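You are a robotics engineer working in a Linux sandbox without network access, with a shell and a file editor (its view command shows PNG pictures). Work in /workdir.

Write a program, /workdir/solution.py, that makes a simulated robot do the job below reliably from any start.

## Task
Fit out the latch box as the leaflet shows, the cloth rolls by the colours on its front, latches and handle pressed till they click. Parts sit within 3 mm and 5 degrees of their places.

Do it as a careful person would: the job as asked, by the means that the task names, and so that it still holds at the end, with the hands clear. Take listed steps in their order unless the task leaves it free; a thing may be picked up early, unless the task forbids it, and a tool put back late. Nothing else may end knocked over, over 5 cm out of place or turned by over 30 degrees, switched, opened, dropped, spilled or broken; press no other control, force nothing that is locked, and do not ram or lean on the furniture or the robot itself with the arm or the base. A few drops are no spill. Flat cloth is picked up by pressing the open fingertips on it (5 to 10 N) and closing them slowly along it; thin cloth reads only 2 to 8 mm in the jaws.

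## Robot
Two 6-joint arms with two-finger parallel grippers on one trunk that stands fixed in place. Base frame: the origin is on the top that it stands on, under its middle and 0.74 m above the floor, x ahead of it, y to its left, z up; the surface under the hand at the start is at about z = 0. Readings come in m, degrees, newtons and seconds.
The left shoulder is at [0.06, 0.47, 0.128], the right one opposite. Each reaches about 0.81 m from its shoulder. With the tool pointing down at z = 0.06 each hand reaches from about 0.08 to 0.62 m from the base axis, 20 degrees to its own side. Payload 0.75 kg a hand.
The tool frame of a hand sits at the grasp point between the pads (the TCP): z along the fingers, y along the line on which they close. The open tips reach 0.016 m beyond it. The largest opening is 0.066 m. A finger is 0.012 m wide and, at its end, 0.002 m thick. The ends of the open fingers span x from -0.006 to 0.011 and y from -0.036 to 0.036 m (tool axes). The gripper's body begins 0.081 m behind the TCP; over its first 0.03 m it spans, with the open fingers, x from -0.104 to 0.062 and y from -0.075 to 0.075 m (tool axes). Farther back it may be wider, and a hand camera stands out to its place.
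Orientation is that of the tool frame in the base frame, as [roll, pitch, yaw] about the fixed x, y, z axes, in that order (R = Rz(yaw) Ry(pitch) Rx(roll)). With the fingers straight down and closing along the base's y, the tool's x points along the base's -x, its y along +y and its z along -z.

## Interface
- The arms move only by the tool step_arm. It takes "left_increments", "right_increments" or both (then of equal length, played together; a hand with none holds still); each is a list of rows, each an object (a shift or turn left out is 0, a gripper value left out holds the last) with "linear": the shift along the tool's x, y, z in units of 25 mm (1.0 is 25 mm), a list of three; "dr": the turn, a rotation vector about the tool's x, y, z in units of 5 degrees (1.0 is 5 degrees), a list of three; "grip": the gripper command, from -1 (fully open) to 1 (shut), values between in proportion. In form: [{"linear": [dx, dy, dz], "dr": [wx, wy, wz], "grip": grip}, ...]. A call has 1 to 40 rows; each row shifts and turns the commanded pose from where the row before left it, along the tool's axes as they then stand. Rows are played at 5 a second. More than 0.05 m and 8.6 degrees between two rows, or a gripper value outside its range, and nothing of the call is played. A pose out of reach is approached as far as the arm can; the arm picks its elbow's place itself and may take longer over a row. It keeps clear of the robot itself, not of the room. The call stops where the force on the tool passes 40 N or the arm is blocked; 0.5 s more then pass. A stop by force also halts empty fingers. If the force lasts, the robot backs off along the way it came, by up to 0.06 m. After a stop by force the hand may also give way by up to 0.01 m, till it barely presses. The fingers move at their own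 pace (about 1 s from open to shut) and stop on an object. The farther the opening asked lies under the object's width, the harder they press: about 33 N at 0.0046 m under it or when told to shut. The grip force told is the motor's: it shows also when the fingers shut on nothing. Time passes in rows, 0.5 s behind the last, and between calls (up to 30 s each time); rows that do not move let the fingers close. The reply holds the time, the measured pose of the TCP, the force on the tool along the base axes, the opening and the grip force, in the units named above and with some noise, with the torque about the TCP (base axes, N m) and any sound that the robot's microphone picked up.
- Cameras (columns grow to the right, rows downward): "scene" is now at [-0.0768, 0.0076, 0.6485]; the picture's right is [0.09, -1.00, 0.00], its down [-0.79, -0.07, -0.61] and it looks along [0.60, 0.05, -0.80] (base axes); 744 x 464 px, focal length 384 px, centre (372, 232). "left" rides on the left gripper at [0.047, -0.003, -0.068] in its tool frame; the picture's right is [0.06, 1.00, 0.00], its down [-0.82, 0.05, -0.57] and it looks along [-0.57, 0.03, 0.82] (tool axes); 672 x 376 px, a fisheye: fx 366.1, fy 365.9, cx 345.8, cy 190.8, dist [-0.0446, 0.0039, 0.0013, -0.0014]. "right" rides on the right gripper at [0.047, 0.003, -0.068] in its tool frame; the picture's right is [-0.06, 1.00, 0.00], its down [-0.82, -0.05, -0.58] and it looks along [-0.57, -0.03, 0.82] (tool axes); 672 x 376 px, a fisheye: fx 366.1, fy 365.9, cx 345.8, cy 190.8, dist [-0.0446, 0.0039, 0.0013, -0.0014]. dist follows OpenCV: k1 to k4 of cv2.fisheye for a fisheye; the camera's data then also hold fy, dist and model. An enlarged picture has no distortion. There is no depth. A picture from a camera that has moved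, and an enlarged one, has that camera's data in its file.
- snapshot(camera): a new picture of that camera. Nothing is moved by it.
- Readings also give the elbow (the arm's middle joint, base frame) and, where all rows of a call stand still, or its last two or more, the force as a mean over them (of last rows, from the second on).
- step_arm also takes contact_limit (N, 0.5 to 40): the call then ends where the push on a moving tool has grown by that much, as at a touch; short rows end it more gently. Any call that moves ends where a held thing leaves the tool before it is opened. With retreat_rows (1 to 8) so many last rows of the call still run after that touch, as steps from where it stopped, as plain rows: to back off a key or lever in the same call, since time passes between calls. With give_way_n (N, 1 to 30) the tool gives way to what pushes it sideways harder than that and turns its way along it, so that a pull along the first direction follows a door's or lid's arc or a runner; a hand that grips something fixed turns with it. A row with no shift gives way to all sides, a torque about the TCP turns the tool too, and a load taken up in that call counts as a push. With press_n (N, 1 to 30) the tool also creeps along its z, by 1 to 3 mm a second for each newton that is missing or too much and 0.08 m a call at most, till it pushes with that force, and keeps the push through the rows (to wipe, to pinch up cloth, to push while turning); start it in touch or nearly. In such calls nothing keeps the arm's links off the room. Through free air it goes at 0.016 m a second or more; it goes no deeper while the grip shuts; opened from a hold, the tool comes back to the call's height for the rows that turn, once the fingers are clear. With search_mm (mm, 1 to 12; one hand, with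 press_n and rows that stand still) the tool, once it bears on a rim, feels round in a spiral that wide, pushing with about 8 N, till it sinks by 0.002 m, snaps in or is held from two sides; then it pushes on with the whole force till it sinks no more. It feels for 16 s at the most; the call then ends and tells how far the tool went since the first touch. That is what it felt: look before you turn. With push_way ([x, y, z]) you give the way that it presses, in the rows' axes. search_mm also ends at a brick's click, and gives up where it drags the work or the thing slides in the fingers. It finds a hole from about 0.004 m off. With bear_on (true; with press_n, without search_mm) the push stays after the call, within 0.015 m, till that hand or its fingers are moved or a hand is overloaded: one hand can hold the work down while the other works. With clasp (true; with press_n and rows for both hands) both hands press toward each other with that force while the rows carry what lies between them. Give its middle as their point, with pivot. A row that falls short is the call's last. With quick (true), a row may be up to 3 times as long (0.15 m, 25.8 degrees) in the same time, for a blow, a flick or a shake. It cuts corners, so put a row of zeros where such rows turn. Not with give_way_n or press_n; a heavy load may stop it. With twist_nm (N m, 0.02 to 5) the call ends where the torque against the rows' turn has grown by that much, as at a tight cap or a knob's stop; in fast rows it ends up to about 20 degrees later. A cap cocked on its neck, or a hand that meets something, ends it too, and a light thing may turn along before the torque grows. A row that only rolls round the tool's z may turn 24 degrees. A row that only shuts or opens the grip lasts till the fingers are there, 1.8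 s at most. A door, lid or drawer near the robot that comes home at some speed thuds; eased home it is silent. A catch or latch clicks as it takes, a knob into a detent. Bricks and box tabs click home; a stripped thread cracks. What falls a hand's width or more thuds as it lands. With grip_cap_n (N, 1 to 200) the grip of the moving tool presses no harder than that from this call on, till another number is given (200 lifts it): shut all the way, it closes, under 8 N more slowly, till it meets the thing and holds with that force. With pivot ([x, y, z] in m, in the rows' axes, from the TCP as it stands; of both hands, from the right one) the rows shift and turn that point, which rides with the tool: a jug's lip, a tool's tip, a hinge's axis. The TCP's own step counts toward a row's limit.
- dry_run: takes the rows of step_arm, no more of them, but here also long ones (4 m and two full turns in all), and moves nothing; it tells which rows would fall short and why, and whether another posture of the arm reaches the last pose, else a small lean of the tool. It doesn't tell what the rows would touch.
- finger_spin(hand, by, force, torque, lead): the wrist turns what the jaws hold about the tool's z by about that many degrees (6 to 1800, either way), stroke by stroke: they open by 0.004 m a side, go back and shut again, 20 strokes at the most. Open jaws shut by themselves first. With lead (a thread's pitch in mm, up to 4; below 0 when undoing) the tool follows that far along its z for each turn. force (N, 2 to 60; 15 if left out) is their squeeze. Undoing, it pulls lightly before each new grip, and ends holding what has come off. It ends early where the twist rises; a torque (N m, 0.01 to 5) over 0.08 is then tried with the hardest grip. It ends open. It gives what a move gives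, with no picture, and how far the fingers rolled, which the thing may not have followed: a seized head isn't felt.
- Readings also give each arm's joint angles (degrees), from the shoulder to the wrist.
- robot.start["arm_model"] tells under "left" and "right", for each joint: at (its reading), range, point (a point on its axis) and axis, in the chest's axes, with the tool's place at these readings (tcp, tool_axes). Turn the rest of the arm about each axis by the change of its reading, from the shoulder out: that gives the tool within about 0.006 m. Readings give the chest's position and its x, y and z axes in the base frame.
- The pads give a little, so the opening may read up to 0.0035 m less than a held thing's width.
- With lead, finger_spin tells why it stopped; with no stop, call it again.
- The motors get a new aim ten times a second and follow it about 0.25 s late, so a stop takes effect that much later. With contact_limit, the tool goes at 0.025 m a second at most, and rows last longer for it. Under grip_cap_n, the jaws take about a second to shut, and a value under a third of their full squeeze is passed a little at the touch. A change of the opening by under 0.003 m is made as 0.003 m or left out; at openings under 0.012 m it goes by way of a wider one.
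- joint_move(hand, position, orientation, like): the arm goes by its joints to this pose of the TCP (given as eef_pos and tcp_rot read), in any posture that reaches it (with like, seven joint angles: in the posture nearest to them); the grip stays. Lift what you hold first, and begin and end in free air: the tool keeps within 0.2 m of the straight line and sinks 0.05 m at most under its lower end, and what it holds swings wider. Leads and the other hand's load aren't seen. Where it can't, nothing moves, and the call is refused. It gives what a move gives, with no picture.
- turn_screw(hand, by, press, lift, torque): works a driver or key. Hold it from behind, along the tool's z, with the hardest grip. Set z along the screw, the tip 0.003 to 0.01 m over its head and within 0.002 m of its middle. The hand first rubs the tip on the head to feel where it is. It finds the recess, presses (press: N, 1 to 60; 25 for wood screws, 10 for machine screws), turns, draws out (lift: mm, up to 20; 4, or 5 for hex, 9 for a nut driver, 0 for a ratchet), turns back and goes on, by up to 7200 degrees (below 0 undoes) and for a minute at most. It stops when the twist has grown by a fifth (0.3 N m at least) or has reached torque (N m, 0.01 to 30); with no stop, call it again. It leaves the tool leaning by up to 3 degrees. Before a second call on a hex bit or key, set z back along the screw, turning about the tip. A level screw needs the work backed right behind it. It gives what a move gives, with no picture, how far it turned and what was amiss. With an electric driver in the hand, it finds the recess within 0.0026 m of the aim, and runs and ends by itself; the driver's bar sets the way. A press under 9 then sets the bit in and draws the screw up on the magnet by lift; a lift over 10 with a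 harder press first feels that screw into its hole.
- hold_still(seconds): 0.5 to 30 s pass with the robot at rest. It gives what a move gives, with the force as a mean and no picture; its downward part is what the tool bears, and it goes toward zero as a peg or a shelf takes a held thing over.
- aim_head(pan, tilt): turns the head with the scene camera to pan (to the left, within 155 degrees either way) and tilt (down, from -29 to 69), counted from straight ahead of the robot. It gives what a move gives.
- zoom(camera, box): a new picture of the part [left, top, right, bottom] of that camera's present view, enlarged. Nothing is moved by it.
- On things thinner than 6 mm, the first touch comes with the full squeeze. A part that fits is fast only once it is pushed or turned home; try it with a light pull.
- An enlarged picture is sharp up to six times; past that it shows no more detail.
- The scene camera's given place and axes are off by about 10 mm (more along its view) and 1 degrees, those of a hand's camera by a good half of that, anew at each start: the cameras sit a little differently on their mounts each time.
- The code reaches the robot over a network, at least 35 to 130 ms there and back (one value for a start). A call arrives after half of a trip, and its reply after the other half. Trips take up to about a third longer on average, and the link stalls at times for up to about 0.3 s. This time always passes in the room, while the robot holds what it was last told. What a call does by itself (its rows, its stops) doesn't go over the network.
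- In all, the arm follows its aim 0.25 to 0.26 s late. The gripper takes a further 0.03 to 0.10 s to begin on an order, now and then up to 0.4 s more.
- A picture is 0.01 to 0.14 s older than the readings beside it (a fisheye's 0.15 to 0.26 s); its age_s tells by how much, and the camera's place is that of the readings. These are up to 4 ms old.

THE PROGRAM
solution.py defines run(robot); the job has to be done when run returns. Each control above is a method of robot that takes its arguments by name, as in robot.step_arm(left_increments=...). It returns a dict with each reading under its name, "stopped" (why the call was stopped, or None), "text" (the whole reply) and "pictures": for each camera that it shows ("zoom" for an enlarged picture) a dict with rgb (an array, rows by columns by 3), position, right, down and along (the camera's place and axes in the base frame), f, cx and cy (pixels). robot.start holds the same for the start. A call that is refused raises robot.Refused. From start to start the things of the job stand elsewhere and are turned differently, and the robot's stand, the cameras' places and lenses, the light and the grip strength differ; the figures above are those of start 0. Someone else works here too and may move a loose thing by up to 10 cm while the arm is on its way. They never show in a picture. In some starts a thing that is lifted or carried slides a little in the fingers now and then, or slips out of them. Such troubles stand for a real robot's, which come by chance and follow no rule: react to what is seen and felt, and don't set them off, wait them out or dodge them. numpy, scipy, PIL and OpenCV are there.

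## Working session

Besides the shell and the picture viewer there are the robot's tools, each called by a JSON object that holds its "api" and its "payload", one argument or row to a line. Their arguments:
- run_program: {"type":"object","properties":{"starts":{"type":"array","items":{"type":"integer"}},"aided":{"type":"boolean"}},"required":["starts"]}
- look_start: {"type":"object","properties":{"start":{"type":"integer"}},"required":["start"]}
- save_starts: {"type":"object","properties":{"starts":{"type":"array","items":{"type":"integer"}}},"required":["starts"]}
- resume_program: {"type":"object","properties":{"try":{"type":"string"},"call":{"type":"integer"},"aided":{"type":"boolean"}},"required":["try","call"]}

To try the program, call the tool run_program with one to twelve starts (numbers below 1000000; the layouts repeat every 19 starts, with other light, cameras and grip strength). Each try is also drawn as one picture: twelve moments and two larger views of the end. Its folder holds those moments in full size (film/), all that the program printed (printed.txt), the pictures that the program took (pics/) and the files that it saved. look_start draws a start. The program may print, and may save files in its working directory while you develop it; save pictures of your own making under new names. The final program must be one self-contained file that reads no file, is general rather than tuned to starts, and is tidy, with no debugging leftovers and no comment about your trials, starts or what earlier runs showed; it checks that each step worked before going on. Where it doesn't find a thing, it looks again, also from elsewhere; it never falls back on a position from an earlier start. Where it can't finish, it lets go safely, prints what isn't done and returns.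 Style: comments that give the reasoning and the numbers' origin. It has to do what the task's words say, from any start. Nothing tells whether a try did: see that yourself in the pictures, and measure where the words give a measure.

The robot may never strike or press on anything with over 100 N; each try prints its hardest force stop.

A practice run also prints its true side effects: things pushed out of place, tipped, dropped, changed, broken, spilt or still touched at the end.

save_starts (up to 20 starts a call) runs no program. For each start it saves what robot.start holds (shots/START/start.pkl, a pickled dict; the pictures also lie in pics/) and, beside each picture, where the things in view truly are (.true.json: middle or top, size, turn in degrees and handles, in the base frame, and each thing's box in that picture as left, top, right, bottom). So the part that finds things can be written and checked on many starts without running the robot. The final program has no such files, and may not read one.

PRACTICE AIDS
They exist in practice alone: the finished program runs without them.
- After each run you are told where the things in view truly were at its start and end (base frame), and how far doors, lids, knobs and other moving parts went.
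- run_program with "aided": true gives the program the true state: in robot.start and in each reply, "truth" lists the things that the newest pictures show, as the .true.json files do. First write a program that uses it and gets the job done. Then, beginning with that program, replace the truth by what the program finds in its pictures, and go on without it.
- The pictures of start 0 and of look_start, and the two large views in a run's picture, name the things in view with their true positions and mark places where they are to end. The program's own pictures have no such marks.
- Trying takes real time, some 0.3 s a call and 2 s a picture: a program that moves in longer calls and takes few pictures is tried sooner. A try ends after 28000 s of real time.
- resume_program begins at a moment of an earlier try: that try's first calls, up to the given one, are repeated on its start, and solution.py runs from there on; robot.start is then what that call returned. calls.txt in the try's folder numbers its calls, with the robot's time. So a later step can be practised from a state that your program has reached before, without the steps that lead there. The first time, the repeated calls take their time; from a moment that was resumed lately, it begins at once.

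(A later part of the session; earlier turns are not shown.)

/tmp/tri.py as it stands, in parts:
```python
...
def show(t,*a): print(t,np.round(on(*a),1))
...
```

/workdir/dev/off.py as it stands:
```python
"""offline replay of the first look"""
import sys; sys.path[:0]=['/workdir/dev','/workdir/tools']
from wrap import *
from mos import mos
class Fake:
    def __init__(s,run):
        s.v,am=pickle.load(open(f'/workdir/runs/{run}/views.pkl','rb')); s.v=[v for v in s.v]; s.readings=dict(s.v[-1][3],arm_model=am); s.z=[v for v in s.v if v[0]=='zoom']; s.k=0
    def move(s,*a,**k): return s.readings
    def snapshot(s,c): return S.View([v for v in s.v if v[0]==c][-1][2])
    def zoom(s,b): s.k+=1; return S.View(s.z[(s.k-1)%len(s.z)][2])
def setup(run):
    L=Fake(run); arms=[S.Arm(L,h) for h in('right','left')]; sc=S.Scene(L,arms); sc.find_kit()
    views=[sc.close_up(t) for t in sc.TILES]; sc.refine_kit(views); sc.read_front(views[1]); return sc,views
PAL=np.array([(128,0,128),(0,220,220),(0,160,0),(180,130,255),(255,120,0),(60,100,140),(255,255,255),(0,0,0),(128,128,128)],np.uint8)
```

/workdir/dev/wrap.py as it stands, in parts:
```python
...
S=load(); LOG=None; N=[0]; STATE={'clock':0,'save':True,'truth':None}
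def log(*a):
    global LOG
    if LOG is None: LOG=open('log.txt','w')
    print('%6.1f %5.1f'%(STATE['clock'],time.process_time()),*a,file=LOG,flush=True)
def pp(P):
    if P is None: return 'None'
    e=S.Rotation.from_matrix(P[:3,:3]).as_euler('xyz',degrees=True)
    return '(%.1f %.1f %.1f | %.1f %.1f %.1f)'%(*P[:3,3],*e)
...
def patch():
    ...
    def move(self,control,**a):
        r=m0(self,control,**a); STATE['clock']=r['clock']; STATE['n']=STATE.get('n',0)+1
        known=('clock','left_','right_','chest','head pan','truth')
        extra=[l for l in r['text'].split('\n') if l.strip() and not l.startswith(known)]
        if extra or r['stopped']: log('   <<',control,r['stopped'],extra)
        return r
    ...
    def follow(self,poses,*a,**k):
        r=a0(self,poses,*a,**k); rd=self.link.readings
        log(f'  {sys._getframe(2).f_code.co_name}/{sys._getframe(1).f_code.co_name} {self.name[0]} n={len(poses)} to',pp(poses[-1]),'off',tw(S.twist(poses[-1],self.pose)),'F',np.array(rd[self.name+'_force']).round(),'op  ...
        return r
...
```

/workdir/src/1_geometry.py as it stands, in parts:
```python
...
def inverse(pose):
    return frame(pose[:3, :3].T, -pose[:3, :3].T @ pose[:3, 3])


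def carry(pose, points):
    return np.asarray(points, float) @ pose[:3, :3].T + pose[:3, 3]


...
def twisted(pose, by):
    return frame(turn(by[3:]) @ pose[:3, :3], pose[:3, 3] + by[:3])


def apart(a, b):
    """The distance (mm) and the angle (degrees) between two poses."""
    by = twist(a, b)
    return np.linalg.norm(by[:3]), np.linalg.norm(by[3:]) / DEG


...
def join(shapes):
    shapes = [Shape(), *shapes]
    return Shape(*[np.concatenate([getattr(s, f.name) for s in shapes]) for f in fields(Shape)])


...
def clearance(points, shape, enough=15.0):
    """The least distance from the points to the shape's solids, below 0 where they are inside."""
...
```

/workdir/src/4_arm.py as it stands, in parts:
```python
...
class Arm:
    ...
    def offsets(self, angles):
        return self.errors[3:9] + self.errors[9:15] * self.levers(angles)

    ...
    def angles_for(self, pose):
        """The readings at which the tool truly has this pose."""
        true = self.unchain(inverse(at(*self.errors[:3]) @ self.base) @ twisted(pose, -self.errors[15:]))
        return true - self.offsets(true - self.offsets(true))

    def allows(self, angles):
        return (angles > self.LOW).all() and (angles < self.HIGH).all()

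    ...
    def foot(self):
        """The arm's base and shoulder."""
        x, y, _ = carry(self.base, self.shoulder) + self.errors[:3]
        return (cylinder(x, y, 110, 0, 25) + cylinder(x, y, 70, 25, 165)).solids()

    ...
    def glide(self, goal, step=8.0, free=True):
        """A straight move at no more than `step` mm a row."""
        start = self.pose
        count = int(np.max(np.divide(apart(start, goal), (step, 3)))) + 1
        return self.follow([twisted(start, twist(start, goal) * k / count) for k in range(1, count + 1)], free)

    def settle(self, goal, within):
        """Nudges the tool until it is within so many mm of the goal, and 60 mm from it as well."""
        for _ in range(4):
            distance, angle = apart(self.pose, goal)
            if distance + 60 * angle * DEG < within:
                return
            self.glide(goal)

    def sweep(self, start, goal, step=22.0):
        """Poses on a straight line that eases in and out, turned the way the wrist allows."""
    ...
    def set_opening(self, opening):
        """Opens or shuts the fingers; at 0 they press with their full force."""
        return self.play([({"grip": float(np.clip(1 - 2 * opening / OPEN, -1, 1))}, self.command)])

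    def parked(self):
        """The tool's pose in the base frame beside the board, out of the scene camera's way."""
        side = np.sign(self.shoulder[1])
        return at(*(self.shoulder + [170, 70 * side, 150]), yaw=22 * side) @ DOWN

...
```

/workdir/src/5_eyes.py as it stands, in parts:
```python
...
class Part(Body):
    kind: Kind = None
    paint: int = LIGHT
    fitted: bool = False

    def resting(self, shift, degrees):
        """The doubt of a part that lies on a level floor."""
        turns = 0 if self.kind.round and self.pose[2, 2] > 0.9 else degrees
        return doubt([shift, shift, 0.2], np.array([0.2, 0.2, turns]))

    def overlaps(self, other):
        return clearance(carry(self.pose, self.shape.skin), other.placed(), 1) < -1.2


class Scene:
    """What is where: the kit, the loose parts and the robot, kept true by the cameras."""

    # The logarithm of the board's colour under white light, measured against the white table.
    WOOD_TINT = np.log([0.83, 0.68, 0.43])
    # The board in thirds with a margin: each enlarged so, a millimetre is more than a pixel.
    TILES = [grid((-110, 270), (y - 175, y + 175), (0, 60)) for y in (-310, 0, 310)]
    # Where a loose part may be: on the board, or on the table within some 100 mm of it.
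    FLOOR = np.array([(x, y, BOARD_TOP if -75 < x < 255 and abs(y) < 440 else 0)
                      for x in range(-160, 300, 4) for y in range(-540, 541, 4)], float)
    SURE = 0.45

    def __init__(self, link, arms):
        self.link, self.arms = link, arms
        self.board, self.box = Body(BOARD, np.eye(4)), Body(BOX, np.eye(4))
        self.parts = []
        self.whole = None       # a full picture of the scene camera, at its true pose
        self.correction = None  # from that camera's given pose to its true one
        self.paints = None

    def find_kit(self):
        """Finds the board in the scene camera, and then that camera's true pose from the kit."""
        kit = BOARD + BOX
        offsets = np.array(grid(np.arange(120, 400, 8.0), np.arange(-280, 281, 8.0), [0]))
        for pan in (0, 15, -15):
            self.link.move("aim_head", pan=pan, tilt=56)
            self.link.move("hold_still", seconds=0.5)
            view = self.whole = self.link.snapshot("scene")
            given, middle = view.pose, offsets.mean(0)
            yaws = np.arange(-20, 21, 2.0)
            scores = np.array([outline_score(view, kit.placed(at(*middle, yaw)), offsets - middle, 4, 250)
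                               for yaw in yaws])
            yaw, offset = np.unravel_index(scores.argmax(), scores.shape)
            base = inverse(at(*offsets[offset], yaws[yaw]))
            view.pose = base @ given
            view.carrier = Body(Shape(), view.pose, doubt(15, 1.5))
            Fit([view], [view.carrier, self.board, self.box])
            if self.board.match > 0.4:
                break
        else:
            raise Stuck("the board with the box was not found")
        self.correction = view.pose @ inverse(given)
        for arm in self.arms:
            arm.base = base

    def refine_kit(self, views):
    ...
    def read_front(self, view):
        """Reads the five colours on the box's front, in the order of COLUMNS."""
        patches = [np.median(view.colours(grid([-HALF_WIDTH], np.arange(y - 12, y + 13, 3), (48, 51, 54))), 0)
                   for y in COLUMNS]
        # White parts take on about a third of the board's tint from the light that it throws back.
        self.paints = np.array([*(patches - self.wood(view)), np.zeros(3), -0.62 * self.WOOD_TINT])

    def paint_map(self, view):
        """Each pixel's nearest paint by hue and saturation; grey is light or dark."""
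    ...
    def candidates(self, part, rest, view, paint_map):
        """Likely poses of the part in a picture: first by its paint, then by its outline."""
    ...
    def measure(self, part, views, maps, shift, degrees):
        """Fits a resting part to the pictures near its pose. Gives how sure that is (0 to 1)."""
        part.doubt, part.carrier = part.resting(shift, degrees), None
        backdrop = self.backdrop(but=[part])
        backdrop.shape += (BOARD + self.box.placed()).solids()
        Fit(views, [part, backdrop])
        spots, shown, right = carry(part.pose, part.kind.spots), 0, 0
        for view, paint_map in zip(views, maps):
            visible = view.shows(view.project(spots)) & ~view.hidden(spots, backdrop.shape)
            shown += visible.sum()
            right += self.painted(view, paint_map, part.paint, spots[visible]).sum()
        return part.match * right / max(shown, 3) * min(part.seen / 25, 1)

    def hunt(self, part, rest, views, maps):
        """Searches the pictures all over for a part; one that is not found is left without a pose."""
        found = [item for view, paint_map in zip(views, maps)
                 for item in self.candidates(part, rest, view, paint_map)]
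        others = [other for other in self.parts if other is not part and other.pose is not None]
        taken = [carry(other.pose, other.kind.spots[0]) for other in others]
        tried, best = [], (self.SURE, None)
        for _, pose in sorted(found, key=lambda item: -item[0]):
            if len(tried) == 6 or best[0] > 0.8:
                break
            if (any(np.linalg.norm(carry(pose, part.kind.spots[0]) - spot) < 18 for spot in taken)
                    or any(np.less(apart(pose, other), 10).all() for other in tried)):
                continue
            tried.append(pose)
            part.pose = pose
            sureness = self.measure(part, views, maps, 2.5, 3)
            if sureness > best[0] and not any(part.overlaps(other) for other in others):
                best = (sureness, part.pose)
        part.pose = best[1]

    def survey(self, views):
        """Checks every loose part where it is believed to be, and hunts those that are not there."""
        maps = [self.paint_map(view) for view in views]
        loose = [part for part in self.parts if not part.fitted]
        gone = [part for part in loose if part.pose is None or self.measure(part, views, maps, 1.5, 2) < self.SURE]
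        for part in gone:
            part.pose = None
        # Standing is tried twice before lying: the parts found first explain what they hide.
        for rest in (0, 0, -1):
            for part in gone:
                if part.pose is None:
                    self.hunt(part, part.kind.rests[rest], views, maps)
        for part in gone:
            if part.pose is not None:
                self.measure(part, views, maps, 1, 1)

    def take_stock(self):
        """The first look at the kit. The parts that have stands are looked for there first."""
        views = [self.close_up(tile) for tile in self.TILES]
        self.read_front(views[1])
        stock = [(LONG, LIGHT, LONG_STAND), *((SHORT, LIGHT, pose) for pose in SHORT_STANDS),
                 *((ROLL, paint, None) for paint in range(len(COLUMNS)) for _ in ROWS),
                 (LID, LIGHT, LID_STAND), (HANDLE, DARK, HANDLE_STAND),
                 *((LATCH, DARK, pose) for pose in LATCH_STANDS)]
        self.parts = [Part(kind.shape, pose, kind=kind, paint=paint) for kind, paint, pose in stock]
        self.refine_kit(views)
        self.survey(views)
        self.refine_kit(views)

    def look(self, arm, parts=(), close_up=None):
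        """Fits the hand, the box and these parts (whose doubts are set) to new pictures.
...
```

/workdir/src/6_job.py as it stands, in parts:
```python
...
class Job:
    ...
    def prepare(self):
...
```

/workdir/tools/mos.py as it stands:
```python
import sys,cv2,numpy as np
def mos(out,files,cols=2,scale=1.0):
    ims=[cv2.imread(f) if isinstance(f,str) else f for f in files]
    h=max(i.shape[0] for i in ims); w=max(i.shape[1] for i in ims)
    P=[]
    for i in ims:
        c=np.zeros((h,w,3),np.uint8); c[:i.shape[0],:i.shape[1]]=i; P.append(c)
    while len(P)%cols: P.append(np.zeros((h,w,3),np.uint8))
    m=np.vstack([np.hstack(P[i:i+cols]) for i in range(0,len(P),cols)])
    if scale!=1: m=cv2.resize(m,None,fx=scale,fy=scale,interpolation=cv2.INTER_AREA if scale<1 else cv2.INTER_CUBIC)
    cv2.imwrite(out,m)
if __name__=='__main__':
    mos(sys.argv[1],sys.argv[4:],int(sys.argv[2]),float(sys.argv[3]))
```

View /tmp/a.png

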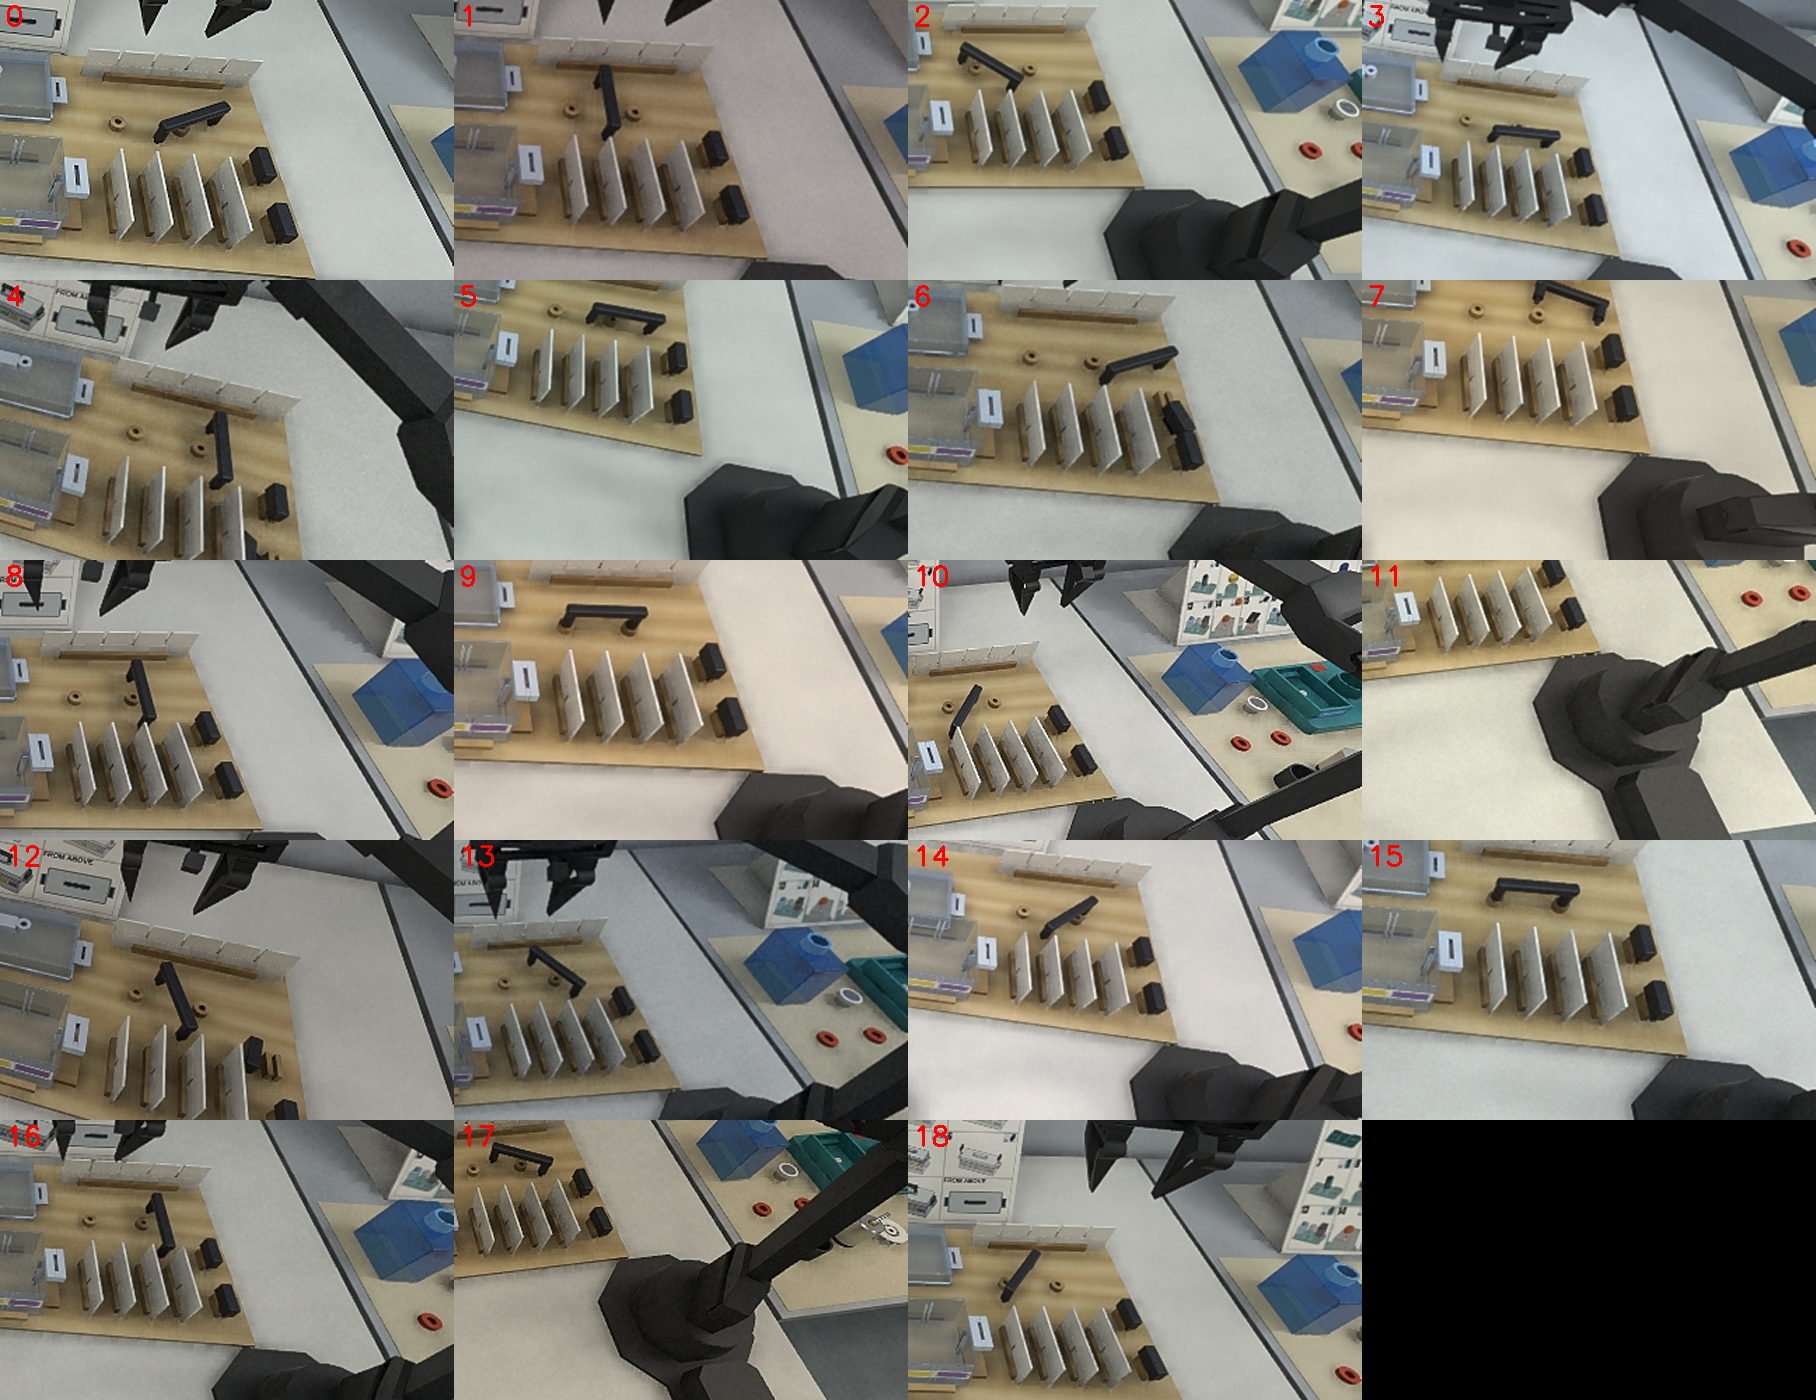

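```bash
cd /workdir && python - <<'E'
p='src/5_eyes.py'; s=open(p).read()
a=s.index('    def hunt'); b=s.index('    def take_stock')
s=s[:a]+'''    def hunt(self, part, rest, views, maps):
        """Searches the pictures all over for a likelier pose of the part than the one it has."""
        found = [item for view, paint_map in zip(views, maps)
                 for item in self.candidates(part, rest, view, paint_map)]
        others = [other for other in self.parts if other is not part and other.pose is not None]
        taken = [carry(other.pose, other.kind.spots[0]) for other in others]
        feet = join(arm.foot() for arm in self.arms)
        tried, best = [], (part.sureness, part.pose)
        for _, pose in sorted(found, key=lambda item: -item[0]):
            if len(tried) == 6 or best[0] > self.CERTAIN:
                break
            if (any(np.linalg.norm(carry(pose, part.kind.spots[0]) - spot) < 18 for spot in taken)
                    or any(np.less(apart(pose, other), 10).all() for other in tried)
                    or clearance(pose[None, :3, 3] + [0, 0, 10], feet) < 15):
                continue
            tried.append(pose)
            part.pose = pose
            self.measure(part, views, maps, 2.5, 3)
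            if part.sureness > max(best[0], self.LIKELY) and not any(map(part.overlaps, others)):
                best = (part.sureness, part.pose)
        part.sureness, part.pose = best

    def survey(self, views):
        """Checks every loose part where it is believed to be, and hunts those that are not there."""
        maps = [self.paint_map(view) for view in views]
        loose = [part for part in self.parts if not part.fitted]
        for part in loose:
            part.sureness = 0
            if part.pose is not None:
                self.measure(part, views, maps, 1.5, 2)
        unsure = [part for part in loose if part.sureness < self.CERTAIN]
        for part in unsure:
            if part.sureness < self.LIKELY:
                part.pose = None
        # Standing is tried twice before lying: the parts found first explain what they hide.
        for rest in (0, 0, -1):
            for part in unsure:
                if part.sureness < self.CERTAIN:
                    self.hunt(part, part.kind.rests[rest], views, maps)
        for part in unsure:
            if part.pose is not None:
                self.measure(part, views, maps, 1, 1)

'''+s[b:]
s=s.replace('''    SURE = 0.45
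''','''    # Sureness is the share of a part's edges times the share of its paint that the pictures show.
    LIKELY, CERTAIN = 0.5, 0.72
''')
s=s.replace('''        """Fits a resting part to the pictures near its pose. Gives how sure that is (0 to 1)."""''','''        """Fits a resting part to the pictures near its pose, and notes how sure that is."""''')
s=s.replace('''        return part.match * right / max(shown, 3) * min(part.seen / 25, 1)''','''        part.sureness = part.match * right / max(shown, 3) * min(part.seen / 20, 1)''')
s=s.replace('''    fitted: bool = False
''','''    sureness: float = 0.0
    fitted: bool = False
''')
s=s.replace('''            base = inverse(at(*offsets[offset], yaws[yaw]))
            view.pose = base @ given
''','''            view.pose = inverse(at(*offsets[offset], yaws[yaw])) @ given
''')
s=s.replace('''        for arm in self.arms:
            arm.base = base
''','''        # The robot stands level on the same table, which leaves only its place and heading open.
        heading = np.arctan2(self.correction[1, 0], self.correction[0, 0]) / DEG
        for arm in self.arms:
            arm.base = at(*view.pose[:2, 3], yaw=heading) @ at(*-given[:2, 3])
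''')
open(p,'w').write(s)
E
cat > /tmp/t2.py <<'E'
import sys; sys.path.insert(0,'/workdir/dev')
from off import *
for run in sys.argv[1].split(','):
    L=Fake(run); arms=[S.Arm(L,h) for h in('right','left')]; sc=S.Scene(L,arms); sc.find_kit(); t=time.time(); sc.take_stock(); print(run,time.time()-t,pp(sc.box.pose),pp(arms[0].base))
    for p in sc.parts: 
        if p.kind is not S.ROLL or p.sureness<.8: print('   ',p.kind.name,p.paint,pp(p.pose),p.seen,'%.2f'%(p.sureness))
E
python /tmp/t2.py 008_start4,008_start7 & python /tmp/t2.py 008_start10,008_start14 > /tmp/o2; wait; cat /tmp/o2
```

```text
008_start4 39.23115515708923 (-0.1 0.0 0.0 | 0.0 0.0 -0.0) (-228.4 -92.7 0.0 | 0.0 0.0 -0.2)
    long divider 6 (215.0 -305.0 10.0 | -0.0 -0.1 -0.1) 294 0.70
    short divider 6 (-0.1 -205.1 10.0 | -0.0 -0.0 -0.0) 172 0.86
    short divider 6 (-0.1 -250.1 10.0 | -0.0 -0.0 0.0) 122 0.87
    short divider 6 (-0.1 -295.2 10.0 | -0.0 -0.0 0.0) 88 0.98
    short divider 6 (-0.2 -340.2 10.0 | -0.0 -0.0 0.0) 90 0.99
    lid 6 (174.9 -0.0 9.9 | -0.0 0.1 -0.1) 1255 0.78
    handle 7 (116.8 -331.0 10.0 | 0.0 0.0 92.5) 88 0.94
    latch 7 None 30 0.00
    latch 7 (59.8 -400.0 10.0 | -0.0 -0.0 -0.2) 31 1.00
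008_start7 5.671339511871338 (-0.1 0.1 0.0 | 0.0 0.0 0.0) (-237.3 3.4 0.0 | 0.0 0.0 0.7)
    long divider 6 (215.0 -305.0 10.0 | 0.0 -0.1 -0.0) 303 0.86
    short divider 6 (-0.1 -205.1 10.0 | -0.0 0.0 0.0) 176 1.00
    short divider 6 (-0.1 -250.1 10.0 | -0.0 0.0 0.0) 152 0.99
    short divider 6 (-0.1 -295.1 10.0 | -0.0 0.0 0.1) 92 0.99
    short divider 6 (-0.1 -340.2 10.0 | -0.0 0.0 0.0) 96 0.95
    lid 6 (174.8 0.1 9.9 | 0.0 0.1 -0.0) 1237 0.82
    handle 7 (131.2 -357.8 17.7 | -0.7 89.9 -20.4) 119 0.93
    latch 7 (-20.3 -400.0 10.0 | -0.0 0.0 -0.1) 35 0.97
    latch 7 (59.7 -400.0 10.0 | -0.0 -0.0 -0.2) 32 1.00
008_start10 34.556870222091675 (-0.1 0.1 0.0 | 0.0 0.0 -0.0) (-233.2 55.6 0.0 | 0.0 0.0 0.4)
    long divider 6 (215.1 -305.0 10.0 | 0.1 -0.1 -0.0) 323 0.66
    short divider 6 (-0.1 -205.1 10.0 | -0.0 0.0 0.0) 186 0.96
    short divider 6 (-0.1 -250.2 10.0 | -0.0 0.0 0.0) 163 0.99
    short divider 6 (-0.1 -295.1 10.0 | -0.0 0.0 0.0) 97 0.96
    short divider 6 (-0.1 -340.2 10.0 | -0.0 -0.0 -0.0) 100 0.95
    lid 6 (175.0 0.2 9.9 | 0.0 0.1 0.0) 1188 0.84
    handle 7 (98.6 -243.5 9.9 | 0.0 -0.0 47.1) 142 0.81
    latch 7 (-20.3 -400.0 10.0 | -0.0 0.0 0.0) 38 1.00
    latch 7 (59.8 -400.0 10.0 | -0.0 -0.0 -0.0) 34 1.00
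008_start14 48.14672875404358 (-0.1 0.1 0.0 | 0.0 0.0 -0.0) (-245.2 10.7 0.0 | 0.0 0.0 -0.8)
    long divider 6 (215.1 -305.0 10.0 | 0.0 -0.1 -0.0) 314 0.61
    short divider 6 (-0.1 -205.1 10.0 | -0.0 -0.0 0.0) 174 0.94
    short divider 6 (-0.1 -250.1 10.0 | -0.0 -0.0 0.1) 160 0.99
    short divider 6 (-0.1 -295.2 10.0 | -0.0 0.0 0.0) 94 0.96
    short divider 6 (-0.1 -340.2 10.0 | -0.0 0.0 -0.0) 95 0.96
    lid 6 (125.0 33.1 9.8 | -0.0 -0.0 -1.4) 1322 0.79
    handle 7 (108.2 -290.2 10.0 | 0.0 -0.1 39.6) 126 0.79
    latch 7 (-20.3 -400.0 10.0 | -0.0 -0.0 -0.1) 35 1.00
    latch 7 (59.9 -400.0 10.0 | -0.0 -0.0 -0.2) 33 0.94
```

```bash
cd /workdir && python - <<'E'
p='src/5_eyes.py'; s=open(p).read()
s=s.replace('''part.sureness = part.match * right / max(shown, 3) * min(part.seen / 20, 1)''','''part.sureness = part.match * min(right / max(shown, 3) / 0.7, 1) * min(part.seen / 20, 1)''')
s=s.replace("-0.62 * self.WOOD_TINT","-0.55 * self.WOOD_TINT")
open(p,'w').write(s)
E
python /tmp/t2.py 008_start4,008_start7 | grep -v short & python /tmp/t2.py 008_start10,008_start14 > /tmp/o2; wait; grep -v short /tmp/o2
```

```text
008_start4 7.809207201004028 (-0.1 0.0 0.0 | 0.0 0.0 -0.0) (-228.4 -92.7 0.0 | 0.0 0.0 -0.2)
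    long divider 6 (215.0 -305.1 10.0 | -0.0 -0.0 -0.1) 289 0.92
    lid 6 (174.9 -0.0 9.9 | -0.0 0.1 -0.1) 1255 0.78
    handle 7 (116.8 -331.0 10.0 | 0.0 0.0 92.5) 88 0.94
    latch 7 None 28 0.00
    latch 7 (59.8 -400.0 10.0 | -0.0 -0.0 -0.2) 31 1.00
008_start7 6.185862064361572 (-0.1 0.1 0.0 | 0.0 0.0 0.0) (-237.3 3.4 0.0 | 0.0 0.0 0.7)
    long divider 6 (215.0 -305.0 10.0 | 0.0 -0.1 -0.0) 303 0.90
    lid 6 (174.8 0.1 9.9 | 0.0 0.1 -0.0) 1237 0.82
    handle 7 (131.2 -357.8 17.7 | -0.7 89.9 -20.4) 119 0.93
    latch 7 (-20.3 -400.0 10.0 | -0.0 0.0 -0.1) 35 0.97
    latch 7 (59.7 -400.0 10.0 | -0.0 -0.0 -0.2) 32 1.00
008_start10 3.885812759399414 (-0.1 0.1 0.0 | 0.0 0.0 -0.0) (-233.2 55.6 0.0 | 0.0 0.0 0.4)
    long divider 6 (215.1 -305.0 10.0 | 0.0 -0.0 -0.0) 322 0.93
    lid 6 (175.0 0.2 9.9 | 0.0 0.1 0.0) 1188 0.84
    handle 7 (98.6 -243.5 9.9 | 0.0 -0.0 47.1) 142 0.95
    latch 7 (-20.3 -400.0 10.0 | -0.0 0.0 0.0) 38 1.00
    latch 7 (59.8 -400.0 10.0 | -0.0 -0.0 -0.0) 34 1.00
008_start14 16.01977825164795 (-0.1 0.1 0.0 | 0.0 0.0 -0.0) (-245.2 10.7 0.0 | 0.0 0.0 -0.8)
    long divider 6 (215.1 -305.0 10.0 | 0.0 -0.0 -0.0) 314 0.92
    lid 6 (125.0 33.1 9.8 | -0.0 -0.0 -1.4) 1322 0.79
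    handle 7 (108.2 -290.2 10.0 | 0.0 -0.1 39.6) 126 0.88
    latch 7 (-20.3 -400.0 10.0 | -0.0 -0.0 -0.1) 35 1.00
    latch 7 (59.9 -400.0 10.0 | -0.0 -0.0 -0.2) 33 0.94
```

```bash
cd /workdir && python - <<'E'
p='dev/wrap.py'; s=open(p).read()
s=s.replace("known=('clock','left_','right_','chest','head pan','truth')","known=('clock','left_','right_','chest','head pan','truth','The joints allow','From here')")
s=s.replace("and not l.startswith(known)]","and not l.startswith(known) and 'joints allow' not in l]")
open(p,'w').write(s)
E
cat > solution.py <<'E'
import sys; sys.path.insert(0,'/workdir/dev')
from wrap import *
def run(robot):
    patch(); job=S.Job(robot); job.prepare(); sc=job.scene; at=S.at
    log(job.arms[0].lengths)
    for arm in job.arms:
        s=np.sign(arm.shoulder[1])
        arm.set_opening(66)
        def go(P):
            a=arm.angles_for(P)
            if not arm.allows(a): log('not allowed',pp(P),np.degrees(a)); return
            arm.follow(arm.sweep(arm.pose,P)); r=sc.look(arm); log('   rec',r,'err',arm.errors[:3],np.degrees(arm.errors[3:15]))
        for x,y,z,yaw,lean in [(-40,300,240,25,0),(60,220,220,90,0),(-40,120,200,40,15),(110,330,180,60,0),(0,60,170,90,20),(0,200,160,0,0)]:
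            go(at(x,s*y,z,yaw=-s*yaw)@S.DOWN@at(pitch=-lean))
        P=at(0,s*100,150,yaw=-s*90)@S.DOWN@at(pitch=-15)
        go(P)
        rng=np.random.default_rng(1)
        for k in range(5):
            G=S.twisted(P,np.r_[rng.normal(size=3)*1.5,rng.normal(size=3)*0.5*S.DEG])
            arm.settle(G,0.4); sc.look(arm)
        for k in range(4):
            G=at(z=-7*(k+1))@P
            arm.glide(G,4); sc.look(arm)
        arm.glide(at(z=60)@P)
        arm.follow(arm.sweep(arm.pose,arm.base@arm.parked()))
E
```

```text
(no output)
```

{"api": "run_program", "payload": {
  "starts": [0,10]
}}

```text
start 0: the program crashed; ended at 136 s after 77 calls; force stops 0; side effects: none; picture: runs/009_start0/film.png
truly, at the start (base frame, m): long divider middle [0.456, -0.311, 0.041], turned -90.0 degrees; short divider middle [0.241, -0.211, 0.041], turned -90.0 degrees; short divider middle [0.241, -0.256, 0.041], turned -90.0 degrees; short divider middle [0.241, -0.301, 0.041], turned -90.0 degrees; short divider middle [0.241, -0.346, 0.041], turned -90.0 degrees; blue cloth roll middle [0.29, 0.219, 0.054], turned -90.0 degrees; blue cloth roll middle [0.213, 0.389, 0.054], turned -90.0 degrees; pink cloth roll middle [0.444, 0.389, 0.054], turned -90.0 degrees; pink cloth roll middle [0.367, 0.389, 0.054], turned -90.0 degrees; green cloth roll middle [0.213, 0.219, 0.054], turned -90.0 degrees; green cloth roll middle [0.444, 0.304, 0.054], turned -90.0 degrees; yellow cloth roll middle [0.355, 0.31, 0.054], turned 11.0 degrees; yellow cloth roll middle [0.29, 0.389, 0.054], turned -90.0 degrees; purple cloth roll middle [0.444, 0.219, 0.054], turned -90.0 degrees; purple cloth roll middle [0.367, 0.219, 0.054], turned -90.0 degrees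; clear lid middle [0.416, -0.006, 0.035], turned -90.0 degrees
truly, at the end (base frame, m): long divider middle [0.456, -0.311, 0.041], turned -90.0 degrees; short divider middle [0.241, -0.211, 0.041], turned -90.0 degrees; short divider middle [0.241, -0.256, 0.041], turned -90.0 degrees; short divider middle [0.241, -0.301, 0.041], turned -90.0 degrees; short divider middle [0.241, -0.346, 0.041], turned -90.0 degrees; blue cloth roll middle [0.29, 0.219, 0.054], turned -90.0 degrees; blue cloth roll middle [0.213, 0.389, 0.054], turned -90.0 degrees; pink cloth roll middle [0.444, 0.389, 0.054], turned -90.0 degrees; pink cloth roll middle [0.367, 0.389, 0.054], turned -90.0 degrees; green cloth roll middle [0.213, 0.219, 0.054], turned -90.0 degrees; green cloth roll middle [0.444, 0.304, 0.054], turned -90.0 degrees; yellow cloth roll middle [0.355, 0.31, 0.054], turned 11.0 degrees; yellow cloth roll middle [0.29, 0.389, 0.054], turned -90.0 degrees; purple cloth roll middle [0.444, 0.219, 0.054], turned -90.0 degrees; purple cloth roll middle [0.367, 0.219, 0.054], turned -90.0 degrees; clear lid middle [0.416, -0.006, 0.035], turned -90.0 degrees
Traceback (most recent call last):
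  File "solution.py", line 14, in run
    go(at(x,s*y,z,yaw=-s*yaw)@S.DOWN@at(pitch=-lean))
    ~~^^^^^^^^^^^^^^^^^^^^^^^^^^^^^^^^^^^^^^^^^^^^^^^
  File "solution.py", line 12, in go
    arm.follow(arm.sweep(arm.pose,P)); r=sc.look(arm); log('   rec',r,'err',arm.errors[:3],np.degrees(arm.errors[3:15]))
                                         ~~~~~~~^^^^^
  File "/tmp/sol_2482.py", line 1201, in look
    Fit(views, [hand, self.box, *parts, self.board, self.backdrop(but=[arm, *parts])])
    ~~~^^^^^^^^^^^^^^^^^^^^^^^^^^^^^^^^^^^^^^^^^^^^^^^^^^^^^^^^^^^^^^^^^^^^^^^^^^^^^^^
  File "/workdir/dev/wrap.py", line 37, in init
    before=[b.pose for b in bodies]; t=time.process_time(); f0(self,views,bodies)
                                                            ~~^^^^^^^^^^^^^^^^^^^
  File "/tmp/sol_2482.py", line 536, in __init__
    self.refine(reach)
    ~~~~~~~~~~~^^^^^^^
  File "/tmp/sol_2482.py", line 619, in refine
    gone = np.concatenate([np.linalg.lstsq(root, twist(prior, body.pose), rcond=1e-6)[0]
                                                 ~~~~~^^^^^^^^^^^^^^^^^^
  File "/tmp/sol_2482.py", line 63, in twist
    spin = Rotation.from_matrix(b[:3, :3] @ a[:3, :3].T).as_rotvec()
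           ~~~~~~~~~~~~~~~~~~~~^^^^^^^^^^^^^^^^^^^^^^^^^
  File "scipy/spatial/transform/_rotation.pyx", line 1143, in scipy.spatial.transform._rotation.Rotation.from_matrix
ValueError: Non-positive determinant (left-handed or null coordinate frame) in rotation matrix 0: [[0. 0. 0.]
 [0. 0. 0.]
 [0. 0. 1.]].

start 10: the program crashed; ended at 115 s after 70 calls; force stops 0; side effects: none; picture: runs/009_start10/film.png
truly, at the start (base frame, m): long divider middle [0.456, -0.361, 0.041], turned -90.0 degrees; short divider middle [0.241, -0.261, 0.041], turned -90.0 degrees; short divider middle [0.241, -0.306, 0.041], turned -90.0 degrees; short divider middle [0.241, -0.351, 0.041], turned -90.0 degrees; short divider middle [0.241, -0.396, 0.041], turned -90.0 degrees; blue cloth roll middle [0.29, 0.169, 0.054], turned -90.0 degrees; blue cloth roll middle [0.213, 0.339, 0.054], turned -90.0 degrees; pink cloth roll middle [0.444, 0.339, 0.054], turned -90.0 degrees; pink cloth roll middle [0.367, 0.339, 0.054], turned -90.0 degrees; green cloth roll middle [0.213, 0.169, 0.054], turned -90.0 degrees; green cloth roll middle [0.444, 0.254, 0.054], turned -90.0 degrees; yellow cloth roll middle [0.338, 0.288, 0.054], turned -117.0 degrees; yellow cloth roll middle [0.29, 0.339, 0.054], turned -90.0 degrees; purple cloth roll middle [0.444, 0.169, 0.054], turned -90.0 degrees; purple cloth roll middle [0.367, 0.169, 0.054], turned -90.0 degrees; clear lid middle [0.416, -0.056, 0.035], turned -90.0 degrees
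truly, at the end (base frame, m): long divider middle [0.456, -0.361, 0.041], turned -90.0 degrees; short divider middle [0.241, -0.261, 0.041], turned -90.0 degrees; short divider middle [0.241, -0.306, 0.041], turned -90.0 degrees; short divider middle [0.241, -0.351, 0.041], turned -90.0 degrees; short divider middle [0.241, -0.396, 0.041], turned -90.0 degrees; blue cloth roll middle [0.29, 0.169, 0.054], turned -90.0 degrees; blue cloth roll middle [0.213, 0.339, 0.054], turned -90.0 degrees; pink cloth roll middle [0.444, 0.339, 0.054], turned -90.0 degrees; pink cloth roll middle [0.367, 0.339, 0.054], turned -90.0 degrees; green cloth roll middle [0.213, 0.169, 0.054], turned -90.0 degrees; green cloth roll middle [0.444, 0.254, 0.054], turned -90.0 degrees; yellow cloth roll middle [0.338, 0.288, 0.054], turned -117.0 degrees; yellow cloth roll middle [0.29, 0.339, 0.054], turned -90.0 degrees; purple cloth roll middle [0.444, 0.169, 0.054], turned -90.0 degrees; purple cloth roll middle [0.367, 0.169, 0.054], turned -90.0 degrees; clear lid middle [0.416, -0.056, 0.035], turned -90.0 degrees
Traceback (most recent call last):
  File "solution.py", line 14, in run
    go(at(x,s*y,z,yaw=-s*yaw)@S.DOWN@at(pitch=-lean))
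    ~~^^^^^^^^^^^^^^^^^^^^^^^^^^^^^^^^^^^^^^^^^^^^^^^
  File "solution.py", line 12, in go
    arm.follow(arm.sweep(arm.pose,P)); r=sc.look(arm); log('   rec',r,'err',arm.errors[:3],np.degrees(arm.errors[3:15]))
                                         ~~~~~~~^^^^^
  File "/tmp/sol_2490.py", line 1201, in look
    Fit(views, [hand, self.box, *parts, self.board, self.backdrop(but=[arm, *parts])])
    ~~~^^^^^^^^^^^^^^^^^^^^^^^^^^^^^^^^^^^^^^^^^^^^^^^^^^^^^^^^^^^^^^^^^^^^^^^^^^^^^^^
  File "/workdir/dev/wrap.py", line 37, in init
    before=[b.pose for b in bodies]; t=time.process_time(); f0(self,views,bodies)
                                                            ~~^^^^^^^^^^^^^^^^^^^
  File "/tmp/sol_2490.py", line 536, in __init__
    self.refine(reach)
    ~~~~~~~~~~~^^^^^^^
  File "/tmp/sol_2490.py", line 619, in refine
    gone = np.concatenate([np.linalg.lstsq(root, twist(prior, body.pose), rcond=1e-6)[0]
                                                 ~~~~~^^^^^^^^^^^^^^^^^^
  File "/tmp/sol_2490.py", line 63, in twist
    spin = Rotation.from_matrix(b[:3, :3] @ a[:3, :3].T).as_rotvec()
           ~~~~~~~~~~~~~~~~~~~~^^^^^^^^^^^^^^^^^^^^^^^^^
  File "scipy/spatial/transform/_rotation.pyx", line 1143, in scipy.spatial.transform._rotation.Rotation.from_matrix
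ValueError: Non-positive determinant (left-handed or null coordinate frame) in rotation matrix 0: [[0. 0. 0.]
 [0. 0. 0.]
 [0. 0. 1.]].
```

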